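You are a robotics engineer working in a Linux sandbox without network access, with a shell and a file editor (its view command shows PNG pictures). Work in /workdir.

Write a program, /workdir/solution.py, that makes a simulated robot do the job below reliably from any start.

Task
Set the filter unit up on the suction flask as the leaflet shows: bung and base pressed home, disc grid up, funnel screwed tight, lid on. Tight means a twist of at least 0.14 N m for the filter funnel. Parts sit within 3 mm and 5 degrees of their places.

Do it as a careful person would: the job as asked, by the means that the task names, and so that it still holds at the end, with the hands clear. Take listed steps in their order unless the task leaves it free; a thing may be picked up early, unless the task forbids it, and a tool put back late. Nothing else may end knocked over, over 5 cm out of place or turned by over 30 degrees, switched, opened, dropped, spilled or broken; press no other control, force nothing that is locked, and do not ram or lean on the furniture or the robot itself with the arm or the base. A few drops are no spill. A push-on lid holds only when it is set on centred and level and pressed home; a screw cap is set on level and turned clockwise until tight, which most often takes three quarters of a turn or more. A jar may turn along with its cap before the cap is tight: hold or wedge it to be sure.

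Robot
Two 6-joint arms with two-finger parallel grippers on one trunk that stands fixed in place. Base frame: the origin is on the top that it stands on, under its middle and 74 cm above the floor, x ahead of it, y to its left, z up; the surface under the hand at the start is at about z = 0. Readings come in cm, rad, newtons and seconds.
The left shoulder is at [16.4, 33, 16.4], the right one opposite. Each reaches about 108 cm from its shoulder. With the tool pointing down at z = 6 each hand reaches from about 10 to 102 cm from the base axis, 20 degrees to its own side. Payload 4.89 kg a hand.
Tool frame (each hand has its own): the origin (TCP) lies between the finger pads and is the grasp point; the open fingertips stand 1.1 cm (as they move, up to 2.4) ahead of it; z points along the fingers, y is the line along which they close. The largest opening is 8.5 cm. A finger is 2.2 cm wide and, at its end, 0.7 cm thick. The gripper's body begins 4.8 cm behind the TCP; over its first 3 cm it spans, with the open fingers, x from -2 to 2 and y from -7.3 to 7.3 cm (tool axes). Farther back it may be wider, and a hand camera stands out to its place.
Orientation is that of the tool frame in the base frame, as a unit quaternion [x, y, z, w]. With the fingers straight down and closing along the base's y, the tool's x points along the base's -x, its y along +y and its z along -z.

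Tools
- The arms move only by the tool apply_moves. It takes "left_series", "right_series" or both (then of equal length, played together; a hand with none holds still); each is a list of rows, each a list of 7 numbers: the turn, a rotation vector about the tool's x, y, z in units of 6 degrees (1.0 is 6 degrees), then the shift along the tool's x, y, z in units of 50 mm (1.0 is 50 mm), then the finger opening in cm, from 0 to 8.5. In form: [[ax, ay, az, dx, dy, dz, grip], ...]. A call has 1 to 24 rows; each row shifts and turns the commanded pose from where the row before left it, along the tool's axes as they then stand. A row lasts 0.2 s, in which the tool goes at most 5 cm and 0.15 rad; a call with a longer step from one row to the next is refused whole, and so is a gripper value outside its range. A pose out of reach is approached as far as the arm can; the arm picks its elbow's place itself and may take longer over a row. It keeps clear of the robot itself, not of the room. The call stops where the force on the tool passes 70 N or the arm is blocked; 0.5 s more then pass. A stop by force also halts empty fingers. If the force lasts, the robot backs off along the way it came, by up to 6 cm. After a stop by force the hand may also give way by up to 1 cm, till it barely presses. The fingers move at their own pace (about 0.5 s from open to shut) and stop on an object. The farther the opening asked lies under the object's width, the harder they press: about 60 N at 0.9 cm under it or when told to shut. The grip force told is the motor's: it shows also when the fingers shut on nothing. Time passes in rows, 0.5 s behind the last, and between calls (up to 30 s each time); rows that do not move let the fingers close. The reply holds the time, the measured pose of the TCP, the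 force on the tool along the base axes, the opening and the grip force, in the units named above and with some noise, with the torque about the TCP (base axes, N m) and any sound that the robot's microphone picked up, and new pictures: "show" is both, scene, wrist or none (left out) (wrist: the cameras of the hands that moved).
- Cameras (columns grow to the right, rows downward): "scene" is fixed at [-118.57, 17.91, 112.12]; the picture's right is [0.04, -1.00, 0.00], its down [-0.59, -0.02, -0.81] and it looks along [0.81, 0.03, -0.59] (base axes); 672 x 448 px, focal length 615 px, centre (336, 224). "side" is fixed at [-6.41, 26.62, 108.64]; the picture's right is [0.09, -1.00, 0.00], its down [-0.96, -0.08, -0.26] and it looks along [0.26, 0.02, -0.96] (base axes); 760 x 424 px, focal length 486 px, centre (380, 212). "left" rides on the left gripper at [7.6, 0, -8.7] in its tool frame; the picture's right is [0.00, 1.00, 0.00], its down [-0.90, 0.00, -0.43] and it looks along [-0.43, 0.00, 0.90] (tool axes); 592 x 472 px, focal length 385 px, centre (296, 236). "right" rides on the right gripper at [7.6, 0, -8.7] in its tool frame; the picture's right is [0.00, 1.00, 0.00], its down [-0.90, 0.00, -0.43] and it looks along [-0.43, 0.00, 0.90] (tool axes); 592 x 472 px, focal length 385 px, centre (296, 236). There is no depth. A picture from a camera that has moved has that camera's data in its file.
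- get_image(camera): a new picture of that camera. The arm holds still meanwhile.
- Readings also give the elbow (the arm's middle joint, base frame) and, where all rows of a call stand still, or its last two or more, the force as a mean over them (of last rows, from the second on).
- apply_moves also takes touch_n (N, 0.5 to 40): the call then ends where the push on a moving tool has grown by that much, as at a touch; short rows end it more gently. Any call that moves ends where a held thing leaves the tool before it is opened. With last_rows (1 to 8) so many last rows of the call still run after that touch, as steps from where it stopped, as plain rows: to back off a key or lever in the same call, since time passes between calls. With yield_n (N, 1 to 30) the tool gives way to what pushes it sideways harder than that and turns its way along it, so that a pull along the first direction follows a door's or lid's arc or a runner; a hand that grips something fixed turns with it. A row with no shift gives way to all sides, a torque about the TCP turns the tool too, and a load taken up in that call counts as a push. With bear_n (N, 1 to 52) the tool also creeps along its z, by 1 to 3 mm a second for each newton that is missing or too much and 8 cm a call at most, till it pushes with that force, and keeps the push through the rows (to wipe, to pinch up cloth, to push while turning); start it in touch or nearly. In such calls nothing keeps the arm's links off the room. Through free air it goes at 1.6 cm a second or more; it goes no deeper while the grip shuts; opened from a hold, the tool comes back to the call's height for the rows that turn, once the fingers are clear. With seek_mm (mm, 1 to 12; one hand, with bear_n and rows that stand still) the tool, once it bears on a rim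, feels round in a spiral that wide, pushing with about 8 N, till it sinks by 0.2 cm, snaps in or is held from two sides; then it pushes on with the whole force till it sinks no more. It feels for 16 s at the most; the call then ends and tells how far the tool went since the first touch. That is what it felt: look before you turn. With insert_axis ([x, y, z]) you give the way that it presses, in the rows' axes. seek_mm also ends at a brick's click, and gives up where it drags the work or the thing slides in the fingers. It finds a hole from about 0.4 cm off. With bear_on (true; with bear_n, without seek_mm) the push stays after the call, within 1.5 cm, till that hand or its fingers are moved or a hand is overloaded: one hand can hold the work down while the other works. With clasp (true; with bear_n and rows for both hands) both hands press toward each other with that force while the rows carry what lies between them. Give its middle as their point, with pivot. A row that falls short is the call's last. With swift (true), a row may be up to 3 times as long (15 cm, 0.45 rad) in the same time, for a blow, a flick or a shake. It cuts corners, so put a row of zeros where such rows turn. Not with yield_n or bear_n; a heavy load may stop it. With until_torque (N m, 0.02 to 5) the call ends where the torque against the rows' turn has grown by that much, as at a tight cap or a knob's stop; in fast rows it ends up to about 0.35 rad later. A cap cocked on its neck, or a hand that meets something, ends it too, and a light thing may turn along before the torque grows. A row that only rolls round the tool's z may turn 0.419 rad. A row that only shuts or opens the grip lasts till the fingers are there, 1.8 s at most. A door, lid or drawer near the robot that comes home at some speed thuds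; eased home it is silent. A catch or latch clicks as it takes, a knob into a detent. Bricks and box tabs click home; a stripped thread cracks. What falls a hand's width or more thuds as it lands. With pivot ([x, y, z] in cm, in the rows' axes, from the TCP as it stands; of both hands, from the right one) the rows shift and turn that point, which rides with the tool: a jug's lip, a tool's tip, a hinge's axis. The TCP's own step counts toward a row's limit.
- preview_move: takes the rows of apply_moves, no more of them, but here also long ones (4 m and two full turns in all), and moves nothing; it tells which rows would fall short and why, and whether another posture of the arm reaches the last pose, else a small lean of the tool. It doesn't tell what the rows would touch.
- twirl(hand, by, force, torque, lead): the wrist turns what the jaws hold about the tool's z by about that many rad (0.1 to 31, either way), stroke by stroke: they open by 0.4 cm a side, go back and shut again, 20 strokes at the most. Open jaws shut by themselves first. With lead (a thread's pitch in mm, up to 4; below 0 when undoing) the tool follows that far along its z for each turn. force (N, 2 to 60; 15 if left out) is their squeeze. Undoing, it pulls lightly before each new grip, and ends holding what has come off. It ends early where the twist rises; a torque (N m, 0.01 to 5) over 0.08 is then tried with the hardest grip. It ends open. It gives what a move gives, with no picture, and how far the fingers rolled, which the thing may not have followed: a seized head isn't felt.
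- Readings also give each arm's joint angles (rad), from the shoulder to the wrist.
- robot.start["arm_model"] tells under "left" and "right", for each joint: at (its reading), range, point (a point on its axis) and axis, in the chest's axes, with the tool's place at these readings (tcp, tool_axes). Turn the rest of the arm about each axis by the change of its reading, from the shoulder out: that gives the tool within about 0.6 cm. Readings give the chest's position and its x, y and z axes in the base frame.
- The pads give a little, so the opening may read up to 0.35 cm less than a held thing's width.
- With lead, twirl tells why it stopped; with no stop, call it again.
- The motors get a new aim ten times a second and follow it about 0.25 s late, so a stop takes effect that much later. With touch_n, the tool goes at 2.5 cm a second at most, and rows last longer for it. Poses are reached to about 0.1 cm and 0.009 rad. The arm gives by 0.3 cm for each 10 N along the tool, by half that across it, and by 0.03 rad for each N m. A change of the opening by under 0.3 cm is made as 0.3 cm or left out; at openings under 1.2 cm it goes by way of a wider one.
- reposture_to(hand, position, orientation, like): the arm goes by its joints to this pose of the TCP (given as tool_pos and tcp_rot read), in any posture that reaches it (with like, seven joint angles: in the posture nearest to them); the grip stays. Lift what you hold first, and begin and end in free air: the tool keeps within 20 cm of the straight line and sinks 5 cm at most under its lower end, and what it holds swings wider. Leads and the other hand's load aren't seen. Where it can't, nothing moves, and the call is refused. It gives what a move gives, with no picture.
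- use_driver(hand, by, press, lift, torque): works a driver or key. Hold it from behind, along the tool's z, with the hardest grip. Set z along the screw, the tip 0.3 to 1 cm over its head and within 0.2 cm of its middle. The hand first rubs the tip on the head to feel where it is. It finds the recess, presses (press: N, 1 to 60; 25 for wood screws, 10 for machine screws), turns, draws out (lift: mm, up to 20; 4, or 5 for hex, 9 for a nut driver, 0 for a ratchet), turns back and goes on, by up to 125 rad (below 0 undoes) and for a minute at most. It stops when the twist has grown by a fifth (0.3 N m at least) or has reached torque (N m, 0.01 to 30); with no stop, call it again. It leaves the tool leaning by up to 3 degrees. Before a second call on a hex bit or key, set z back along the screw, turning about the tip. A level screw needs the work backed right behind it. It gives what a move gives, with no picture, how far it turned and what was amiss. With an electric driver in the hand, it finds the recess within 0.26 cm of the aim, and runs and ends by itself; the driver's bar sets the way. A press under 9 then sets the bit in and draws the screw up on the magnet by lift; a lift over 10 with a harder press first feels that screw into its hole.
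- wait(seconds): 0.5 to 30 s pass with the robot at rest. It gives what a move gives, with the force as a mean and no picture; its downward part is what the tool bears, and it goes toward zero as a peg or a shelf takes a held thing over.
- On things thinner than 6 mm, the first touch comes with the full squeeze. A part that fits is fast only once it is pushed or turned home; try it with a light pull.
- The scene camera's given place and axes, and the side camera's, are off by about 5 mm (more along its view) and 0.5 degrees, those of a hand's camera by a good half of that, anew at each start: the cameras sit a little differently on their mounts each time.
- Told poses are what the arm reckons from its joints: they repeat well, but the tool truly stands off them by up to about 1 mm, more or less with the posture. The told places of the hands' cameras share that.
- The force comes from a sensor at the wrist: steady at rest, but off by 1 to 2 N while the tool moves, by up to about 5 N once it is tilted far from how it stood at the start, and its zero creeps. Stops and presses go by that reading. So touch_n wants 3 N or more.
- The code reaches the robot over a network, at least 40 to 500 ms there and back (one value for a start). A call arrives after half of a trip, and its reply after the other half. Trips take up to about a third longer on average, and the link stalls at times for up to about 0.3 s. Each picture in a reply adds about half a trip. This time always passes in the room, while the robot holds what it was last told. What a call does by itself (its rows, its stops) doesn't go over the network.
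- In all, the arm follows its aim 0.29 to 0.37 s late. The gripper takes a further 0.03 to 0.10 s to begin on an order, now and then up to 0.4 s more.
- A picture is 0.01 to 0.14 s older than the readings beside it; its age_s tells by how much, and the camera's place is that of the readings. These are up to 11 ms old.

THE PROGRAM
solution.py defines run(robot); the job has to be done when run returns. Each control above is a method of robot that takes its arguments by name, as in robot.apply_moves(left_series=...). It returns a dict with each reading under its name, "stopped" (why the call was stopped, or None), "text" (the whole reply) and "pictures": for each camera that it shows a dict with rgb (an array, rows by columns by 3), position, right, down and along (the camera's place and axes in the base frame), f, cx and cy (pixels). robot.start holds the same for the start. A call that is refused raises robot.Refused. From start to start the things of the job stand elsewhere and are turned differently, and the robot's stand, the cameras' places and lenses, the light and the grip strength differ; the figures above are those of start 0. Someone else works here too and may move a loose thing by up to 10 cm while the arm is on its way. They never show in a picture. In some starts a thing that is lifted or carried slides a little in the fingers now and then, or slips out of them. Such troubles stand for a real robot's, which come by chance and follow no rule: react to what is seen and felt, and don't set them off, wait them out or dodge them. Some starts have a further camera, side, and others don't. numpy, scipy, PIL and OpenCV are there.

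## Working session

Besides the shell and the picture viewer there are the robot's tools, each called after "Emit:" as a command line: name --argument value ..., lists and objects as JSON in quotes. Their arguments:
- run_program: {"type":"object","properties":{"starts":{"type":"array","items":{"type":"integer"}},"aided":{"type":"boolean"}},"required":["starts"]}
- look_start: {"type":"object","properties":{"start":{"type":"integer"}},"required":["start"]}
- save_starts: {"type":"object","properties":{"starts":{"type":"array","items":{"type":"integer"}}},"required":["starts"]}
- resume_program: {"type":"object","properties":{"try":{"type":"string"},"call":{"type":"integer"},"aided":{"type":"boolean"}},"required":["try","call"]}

Start 0 reads:
time: 0.0
left_tool_pos: [44.08, 65.5, 30.74]
left_tcp_rot: [0.0, 1.0, 0.0, 0.0]
left_force: [0.0, 0.0, 0.0]
left_moment: [0.0, 0.0, 0.0]
left_opening: 8.51
left_gripper_force: 0.2
left_joint angles: [-0.857, -0.15, 0.0, 1.81, 1.66, 1.571, -0.857]
left_elbow: [2.4, 36.8, 58.41]
right_tool_pos: [46.55, 9.35, 28.54]
right_tcp_rot: [0.001, 1.0, 0.0, 0.0]
right_force: [0.0, 0.0, 0.0]
right_moment: [0.0, 0.0, 0.0]
right_opening: 8.51
right_gripper_force: 0.0
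right_joint angles: [0.696, 0.361, 0.0, 1.297, 1.658, 1.571, 0.698]
right_elbow: [17.01, -31.79, 56.22]
chest position: [0.0, 0.01, 16.41]
chest axes: [[1.0, 0.0, 0.0], [0.0, 1.0, 0.0], [0.0, 0.0, 1.0]]
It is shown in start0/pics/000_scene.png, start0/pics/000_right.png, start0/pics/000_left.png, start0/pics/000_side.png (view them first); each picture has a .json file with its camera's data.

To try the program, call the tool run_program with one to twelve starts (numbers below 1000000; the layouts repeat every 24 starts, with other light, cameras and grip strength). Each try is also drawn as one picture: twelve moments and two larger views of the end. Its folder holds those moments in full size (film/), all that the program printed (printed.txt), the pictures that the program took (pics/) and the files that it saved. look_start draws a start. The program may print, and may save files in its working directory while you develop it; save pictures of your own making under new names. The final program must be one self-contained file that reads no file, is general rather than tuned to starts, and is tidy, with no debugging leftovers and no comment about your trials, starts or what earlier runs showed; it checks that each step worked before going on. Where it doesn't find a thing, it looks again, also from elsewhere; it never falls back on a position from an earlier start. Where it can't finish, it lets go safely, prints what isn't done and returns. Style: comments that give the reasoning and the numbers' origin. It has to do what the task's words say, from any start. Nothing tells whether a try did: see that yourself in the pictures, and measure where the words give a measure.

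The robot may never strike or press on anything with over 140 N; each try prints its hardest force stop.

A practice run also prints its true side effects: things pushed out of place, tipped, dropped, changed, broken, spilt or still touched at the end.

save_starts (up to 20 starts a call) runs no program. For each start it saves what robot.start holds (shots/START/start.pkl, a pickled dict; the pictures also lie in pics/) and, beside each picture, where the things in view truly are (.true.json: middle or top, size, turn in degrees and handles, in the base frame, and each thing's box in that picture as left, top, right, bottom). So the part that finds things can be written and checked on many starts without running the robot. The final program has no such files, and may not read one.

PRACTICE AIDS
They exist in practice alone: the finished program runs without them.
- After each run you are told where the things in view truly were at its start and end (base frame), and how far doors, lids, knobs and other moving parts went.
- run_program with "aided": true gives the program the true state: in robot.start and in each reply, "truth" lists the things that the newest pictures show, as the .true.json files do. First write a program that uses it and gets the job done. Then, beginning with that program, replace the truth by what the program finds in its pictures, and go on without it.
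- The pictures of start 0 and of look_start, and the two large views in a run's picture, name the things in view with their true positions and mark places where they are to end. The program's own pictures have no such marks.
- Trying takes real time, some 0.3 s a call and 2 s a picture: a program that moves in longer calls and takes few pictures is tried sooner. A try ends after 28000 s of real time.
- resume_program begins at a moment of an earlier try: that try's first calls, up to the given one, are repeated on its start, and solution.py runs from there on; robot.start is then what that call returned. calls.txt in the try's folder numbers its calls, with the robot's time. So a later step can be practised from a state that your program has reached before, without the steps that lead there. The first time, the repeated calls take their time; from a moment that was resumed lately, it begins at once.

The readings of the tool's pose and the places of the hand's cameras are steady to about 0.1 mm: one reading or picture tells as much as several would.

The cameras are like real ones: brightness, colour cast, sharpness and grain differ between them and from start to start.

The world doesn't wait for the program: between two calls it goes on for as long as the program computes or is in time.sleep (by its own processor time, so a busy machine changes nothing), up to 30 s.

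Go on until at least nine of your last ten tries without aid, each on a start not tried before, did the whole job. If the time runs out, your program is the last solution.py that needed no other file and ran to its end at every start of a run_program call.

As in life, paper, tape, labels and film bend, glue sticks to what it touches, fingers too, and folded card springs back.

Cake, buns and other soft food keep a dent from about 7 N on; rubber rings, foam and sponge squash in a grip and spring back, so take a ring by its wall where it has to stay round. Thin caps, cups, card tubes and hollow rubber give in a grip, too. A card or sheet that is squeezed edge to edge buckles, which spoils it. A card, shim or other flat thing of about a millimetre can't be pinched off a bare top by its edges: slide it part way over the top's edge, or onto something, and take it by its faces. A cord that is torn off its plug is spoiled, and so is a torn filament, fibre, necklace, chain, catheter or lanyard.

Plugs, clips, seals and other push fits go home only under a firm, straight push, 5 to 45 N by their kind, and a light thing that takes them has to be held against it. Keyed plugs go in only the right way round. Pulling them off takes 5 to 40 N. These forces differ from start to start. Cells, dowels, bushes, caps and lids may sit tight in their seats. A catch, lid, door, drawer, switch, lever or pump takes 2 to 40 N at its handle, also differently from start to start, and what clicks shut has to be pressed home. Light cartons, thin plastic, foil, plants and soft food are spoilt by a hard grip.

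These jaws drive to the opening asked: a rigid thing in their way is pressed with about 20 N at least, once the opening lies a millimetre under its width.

```bash
cd /workdir; ls -laR . | head -50; cat start0/pics/*.json; nproc; python3 -c "import cv2, scipy, numpy; print(cv2.__version__, scipy.__version__, numpy.__version__)"
```

```text
.:
total 16
drwxr-xr-x  4 agent agent 4096 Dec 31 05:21 .
drwxr-xr-x 22 root  root  4096 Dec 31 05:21 ..
drwxr-xr-x  2 agent agent 4096 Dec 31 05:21 pics
drwxr-xr-x  3 agent agent 4096 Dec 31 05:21 start0

./pics:
total 8
drwxr-xr-x 2 agent agent 4096 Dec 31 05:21 .
drwxr-xr-x 4 agent agent 4096 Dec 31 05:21 ..

./start0:
total 12
drwxr-xr-x 3 agent agent 4096 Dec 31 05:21 .
drwxr-xr-x 4 agent agent 4096 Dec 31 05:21 ..
drwxr-xr-x 2 agent agent 4096 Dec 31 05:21 pics

./start0/pics:
total 1596
drwxr-xr-x 2 agent agent   4096 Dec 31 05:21 .
drwxr-xr-x 3 agent agent   4096 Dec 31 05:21 ..
-rw-r--r-- 1 agent agent    194 Jan  1  1970 000_left.json
-rw-r--r-- 1 agent agent 374702 Jan  1  1970 000_left.png
-rw-r--r-- 1 agent agent    192 Jan  1  1970 000_right.json
-rw-r--r-- 1 agent agent 278672 Jan  1  1970 000_right.png
-rw-r--r-- 1 agent agent    197 Jan  1  1970 000_scene.json
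-rw-r--r-- 1 agent agent 473838 Jan  1  1970 000_scene.png
-rw-r--r-- 1 agent agent    194 Jan  1  1970 000_side.json
-rw-r--r-- 1 agent agent 471923 Jan  1  1970 000_side.png
{"position": [36.42, 65.44, 39.42], "right": [0.0009, 1.0, -0.0016], "down": [0.9021, -0.0001, 0.4316], "along": [0.4316, -0.0018, -0.9021], "f": 385.4, "cx": 296.0, "cy": 236.0, "age_s": 0.033}{"position": [38.94, 9.28, 37.25], "right": [0.0017, 1.0, -0.0021], "down": [0.9018, -0.0006, 0.4321], "along": [0.4321, -0.0026, -0.9018], "f": 385.4, "cx": 296.0, "cy": 236.0, "age_s": 0.04}{"position": [-118.57, 17.91, 112.12], "right": [0.0424, -0.9991, 0.0], "down": [-0.5875, -0.0249, -0.8088], "along": [0.8081, 0.0343, -0.588], "f": 615.4, "cx": 336.0, "cy": 224.0, "age_s": 0.107}{"position": [-6.41, 26.62, 108.64], "right": [0.0873, -0.9962, 0.0], "down": [-0.961, -0.0842, -0.2634], "along": [0.2624, 0.023, -0.9647], "f": 485.7, "cx": 380.0, "cy": 212.0, "age_s": 0.056}2
4.12.0 1.16.1 2.3.5
```

View /workdir/start0/pics/000_scene.png

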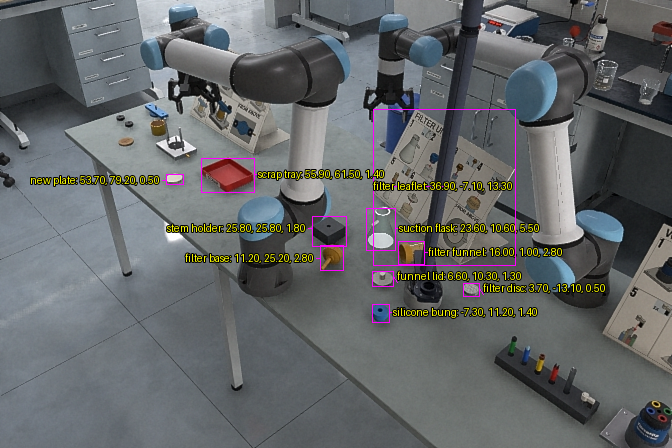

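View /workdir/start0/pics/000_side.png

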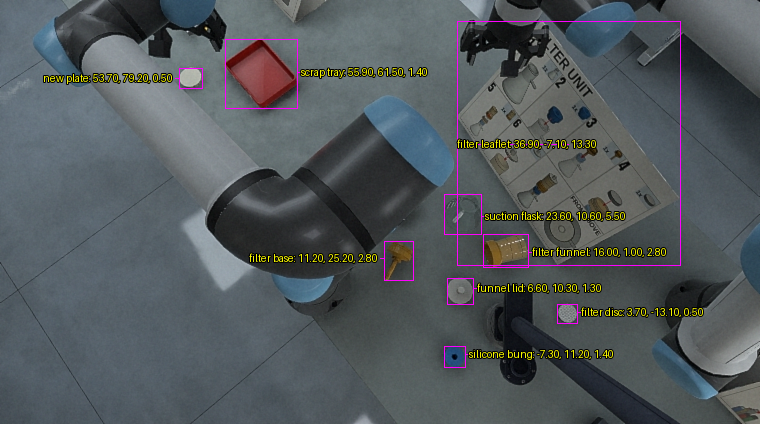

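View /workdir/start0/pics/000_left.png

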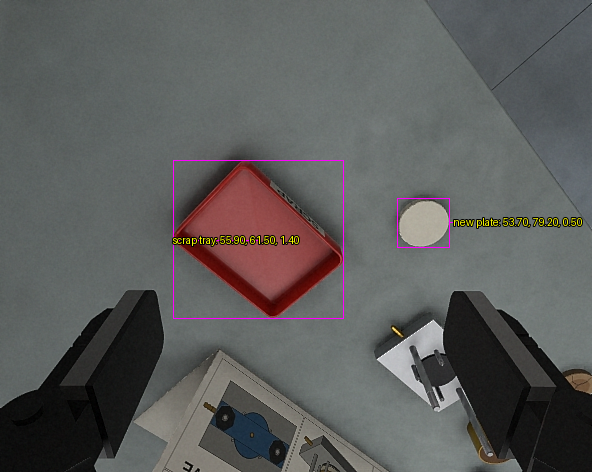

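View /workdir/start0/pics/000_right.png

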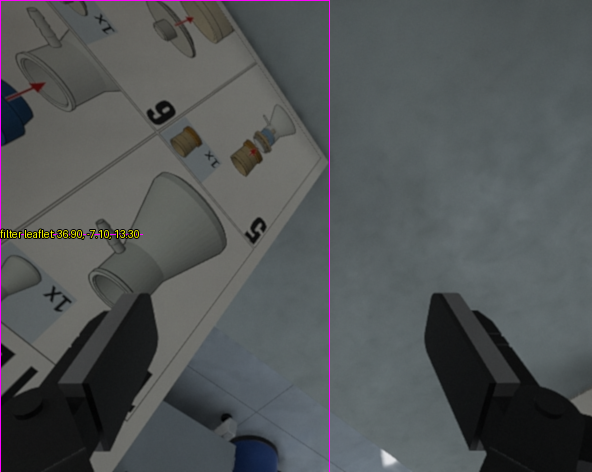

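Emit:
save_starts --starts '[0,1,2,3,4,5,6,7,8,9,10,11,12,13,14,15,16,17,18,19]'

```text
shots/0: start.pkl, pics/000_scene.true.json, pics/000_right.true.json, pics/000_left.true.json, pics/000_side.true.json
shots/1: start.pkl, pics/000_scene.true.json, pics/000_right.true.json, pics/000_left.true.json, pics/000_side.true.json
shots/2: start.pkl, pics/000_scene.true.json, pics/000_right.true.json, pics/000_left.true.json, pics/000_side.true.json
shots/3: start.pkl, pics/000_scene.true.json, pics/000_right.true.json, pics/000_left.true.json, pics/000_side.true.json
shots/4: start.pkl, pics/000_scene.true.json, pics/000_right.true.json, pics/000_left.true.json, pics/000_side.true.json
shots/5: start.pkl, pics/000_scene.true.json, pics/000_right.true.json, pics/000_left.true.json, pics/000_side.true.json
shots/6: start.pkl, pics/000_scene.true.json, pics/000_right.true.json, pics/000_left.true.json, pics/000_side.true.json
shots/7: start.pkl, pics/000_scene.true.json, pics/000_right.true.json, pics/000_left.true.json, pics/000_side.true.json
shots/8: start.pkl, pics/000_scene.true.json, pics/000_right.true.json, pics/000_left.true.json, pics/000_side.true.json
shots/9: start.pkl, pics/000_scene.true.json, pics/000_right.true.json, pics/000_left.true.json, pics/000_side.true.json
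shots/10: start.pkl, pics/000_scene.true.json, pics/000_right.true.json, pics/000_left.true.json, pics/000_side.true.json
shots/11: start.pkl, pics/000_scene.true.json, pics/000_right.true.json, pics/000_left.true.json, pics/000_side.true.json
shots/12: start.pkl, pics/000_scene.true.json, pics/000_right.true.json, pics/000_left.true.json, pics/000_side.true.json
shots/13: start.pkl, pics/000_scene.true.json, pics/000_right.true.json, pics/000_left.true.json, pics/000_side.true.json
shots/14: start.pkl, pics/000_scene.true.json, pics/000_right.true.json, pics/000_left.true.json, pics/000_side.true.json
shots/15: start.pkl, pics/000_scene.true.json, pics/000_right.true.json, pics/000_left.true.json, pics/000_side.true.json
shots/16: start.pkl, pics/000_scene.true.json, pics/000_right.true.json, pics/000_left.true.json, pics/000_side.true.json
shots/17: start.pkl, pics/000_scene.true.json, pics/000_right.true.json, pics/000_left.true.json, pics/000_side.true.json
shots/18: start.pkl, pics/000_scene.true.json, pics/000_right.true.json, pics/000_left.true.json, pics/000_side.true.json
shots/19: start.pkl, pics/000_scene.true.json, pics/000_right.true.json, pics/000_left.true.json, pics/000_side.true.json
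```

Emit:
save_starts --starts '[20,21,22,23]'

```text
shots/20: start.pkl, pics/000_scene.true.json, pics/000_right.true.json, pics/000_left.true.json, pics/000_side.true.json
shots/21: start.pkl, pics/000_scene.true.json, pics/000_right.true.json, pics/000_left.true.json, pics/000_side.true.json
shots/22: start.pkl, pics/000_scene.true.json, pics/000_right.true.json, pics/000_left.true.json, pics/000_side.true.json
shots/23: start.pkl, pics/000_scene.true.json, pics/000_right.true.json, pics/000_left.true.json, pics/000_side.true.json
```

```bash
cd /workdir; ls shots/0/pics; cat shots/0/pics/000_scene.true.json; echo; python3 -c "
import pickle
s=pickle.load(open('shots/0/start.pkl','rb'))
for k,v in s.items():
    if k=='pictures':
        for c,p in v.items(): print(c,{kk:(vv if kk!='rgb' else vv.shape) for kk,vv in p.items()})
    else: print(k,repr(v))
"
```

```text
000_left.json
000_left.png
000_left.true.json
000_right.json
000_right.png
000_right.true.json
000_scene.json
000_scene.png
000_scene.true.json
000_side.json
000_side.png
000_side.true.json
{"time_s": 0.0, "things": [{"name": "suction flask", "centre": [23.6, 10.6, 5.5], "size": [9.2, 8.7, 11.0], "yaw": 142.0, "tilt": 0, "foot_top_z": [0.0, 11.0], "box": [366, 208, 395, 250]}, {"name": "filter disc", "centre": [3.7, -13.1, 0.5], "size": [4.1, 4.1, 0.9], "yaw": 114.0, "tilt": 0, "foot_top_z": [0.0, 0.9], "box": [463, 283, 479, 296]}, {"name": "funnel lid", "centre": [6.6, 10.3, 1.3], "size": [5.7, 5.7, 2.6], "yaw": -42.0, "tilt": 0, "foot_top_z": [0.0, 2.6], "box": [372, 271, 393, 286]}, {"name": "silicone bung", "centre": [-7.3, 11.2, 1.4], "size": [4.2, 4.2, 2.7], "yaw": -85.0, "tilt": 0, "foot_top_z": [0.0, 2.7], "box": [372, 304, 389, 322]}, {"name": "filter base", "centre": [11.2, 25.2, 2.8], "size":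 [5.6, 5.6, 8.2], "yaw": 159.0, "tilt": 90, "foot_top_z": [0.0, 5.6], "box": [320, 245, 343, 270]}, {"name": "filter funnel", "centre": [16.0, 1.0, 2.8], "size": [5.8, 5.8, 7.8], "yaw": -71.0, "tilt": 91, "foot_top_z": [-0.1, 5.8], "box": [398, 241, 424, 264]}, {"name": "filter leaflet", "centre": [36.9, -7.1, 13.3], "size": [42.0, 19.3, 26.5], "yaw": -145.0, "tilt": 0, "foot_top_z": [0.0, 26.5], "box": [373, 109, 515, 265]}, {"name": "scrap tray", "centre": [55.9, 61.5, 1.4], "size": [15.0, 11.5, 2.8], "yaw": -135.0, "tilt": 0, "foot_top_z": [0.0, 2.8], "box": [201, 158, 254, 192]}, {"name": "new plate", "centre": [53.7, 79.2, 0.5], "size": [5.4, 5.4, 0.9], "yaw": -135.0, "tilt": 0, "foot_top_z": [0.0, 0.9], "box": [166, 174, 183, 184]}, {"name": "stem holder", "centre": [25.8, 25.8, 1.8], "size": [7.0, 7.0, 3.6], "yaw": -135.0, "tilt": 0, "foot_top_z": [0.0, 3.6], "box": [312, 216, 346, 246]}]}
stopped None
text 'time: 0.0\nleft_tool_pos: [44.08, 65.5, 30.74]\nleft_tcp_rot: [0.0, 1.0, 0.0, 0.0]\nleft_force: [0.0, 0.0, 0.0]\nleft_moment: [0.0, 0.0, 0.0]\nleft_opening: 8.51\nleft_gripper_force: 0.2\nleft_joint angles: [-0.857, -0.15, 0.0, 1.81, 1.66, 1.571, -0.857]\nleft_elbow: [2.4, 36.8, 58.41]\nright_tool_pos: [46.55, 9.35, 28.54]\nright_tcp_rot: [0.001, 1.0, 0.0, 0.0]\nright_force: [0.0, 0.0, 0.0]\nright_moment: [0.0, 0.0, 0.0]\nright_opening: 8.51\nright_gripper_force: 0.0\nright_joint angles: [0.696, 0.361, 0.0, 1.297, 1.658, 1.571, 0.698]\nright_elbow: [17.01, -31.79, 56.22]\nchest position: [0.0, 0.01, 16.41]\nchest axes: [[1.0, 0.0, 0.0], [0.0, 1.0, 0.0], [0.0, 0.0, 1.0]]'
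time 0.0
left_tool_pos [44.08, 65.5, 30.74]
left_tcp_rot [0.0, 1.0, 0.0, 0.0]
left_force [0.0, 0.0, 0.0]
left_moment [0.0, 0.0, 0.0]
left_opening 8.51
left_gripper_force 0.2
left_joint angles [-0.857, -0.15, 0.0, 1.81, 1.66, 1.571, -0.857]
left_elbow [2.4, 36.8, 58.41]
right_tool_pos [46.55, 9.35, 28.54]
right_tcp_rot [0.001, 1.0, 0.0, 0.0]
right_force [0.0, 0.0, 0.0]
right_moment [0.0, 0.0, 0.0]
right_opening 8.51
right_gripper_force 0.0
right_joint angles [0.696, 0.361, 0.0, 1.297, 1.658, 1.571, 0.698]
right_elbow [17.01, -31.79, 56.22]
chest position [0.0, 0.01, 16.41]
chest axes [[1.0, 0.0, 0.0], [0.0, 1.0, 0.0], [0.0, 0.0, 1.0]]
scene {'position': array([-118.57,   17.91,  112.12]), 'right': array([ 0.0424, -0.9991,  0.    ]), 'down': array([-0.5875, -0.0249, -0.8088]), 'along': array([ 0.8081,  0.0343, -0.588 ]), 'f': 615.4, 'cx': 336.0, 'cy': 224.0, 'age_s': 0.107, 'rgb': (448, 672, 3)}
right {'position': array([38.94,  9.28, 37.25]), 'right': array([ 0.0017,  1.    , -0.0021]), 'down': array([ 9.018e-01, -6.000e-04,  4.321e-01]), 'along': array([ 0.4321, -0.0026, -0.9018]), 'f': 385.4, 'cx': 296.0, 'cy': 236.0, 'age_s': 0.04, 'rgb': (472, 592, 3)}
left {'position': array([36.42, 65.44, 39.42]), 'right': array([ 9.0e-04,  1.0e+00, -1.6e-03]), 'down': array([ 9.021e-01, -1.000e-04,  4.316e-01]), 'along': array([ 0.4316, -0.0018, -0.9021]), 'f': 385.4, 'cx': 296.0, 'cy': 236.0, 'age_s': 0.033, 'rgb': (472, 592, 3)}
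side {'position': array([ -6.41,  26.62, 108.64]), 'right': array([ 0.0873, -0.9962,  0.    ]), 'down': array([-0.961 , -0.0842, -0.2634]), 'along': array([ 0.2624,  0.023 , -0.9647]), 'f': 485.7, 'cx': 380.0, 'cy': 212.0, 'age_s': 0.056, 'rgb': (424, 760, 3)}
arm_model {'left': {'at': [-0.85678, -0.1494, 0.0, 1.80921, 1.65981, 1.57132, -0.85678], 'range': [[-2.96706, 2.96706], [-1.65806, 1.95477], [0.0, 0.0], [0.03491, 2.86234], [-1.15192, 4.76475], [-2.96706, 2.96706], [-3.05433, 3.05433]], 'point': [[6.0, 42.0, 0.0], [16.43, 32.96, 0.0], [16.43, 32.96, 0.0], [2.39, 36.76, 42.03], [27.96, 66.27, 38.55], [37.55, 57.95, 38.55], [44.1, 65.51, 28.55]], 'axis': [[0.0, 0.0, -1.0], [-0.7558, 0.6549, 0.0], [0.0, 0.0, 0.0], [-0.7558, 0.6549, 0.0], [0.7558, -0.6549, 0.0], [0.6549, 0.7558, -0.0001], [0.0004, -0.0002, 1.0]], 'slides': [False, False, False, False, False, False, False], 'tcp': [44.09, 65.52, 14.34], 'tool_axes': [[-1.0, 0.0, 0.0004], [0.0, 1.0, 0.0002], [-0.0004, 0.0002, -1.0]]}, 'right': {'at': [0.69656, 0.36041, 0.0, 1.29748, 1.65806, 1.57132, 0.69743], 'range': [[-2.96706, 2.96706], [-1.65806, 1.95477], [0.0, 0.0], [0.03491, 2.86234], [-1.15192, 4.76475], [-2.96706, 2.96706], [-3.05433, 3.05433]], 'point': [[6.0, -42.0, 0.0], [-2.85, -31.41, 0.0], [-2.85, -31.41, 0.0], [17.05, -31.85, 39.77], [47.0, -6.79, 36.36], [38.86, 2.95, 36.36], [46.53, 9.36, 26.36]], 'axis': [[0.0, 0.0, 1.0], [-0.6416, 0.7671, 0.0], [0.0, 0.0, 0.0], [-0.6416, 0.7671, 0.0], [0.6416, -0.7671, 0.0], [-0.7671, -0.6416, -0.0001], [0.0004, -0.0004, -1.0]], 'slides': [False, False, False, False, False, False, False], 'tcp': [46.54, 9.36, 12.16], 'tool_axes': [[-1.0, 0.001, -0.0004], [0.001, 1.0, -0.0004], [0.0004, -0.0004, -1.0]]}}
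```

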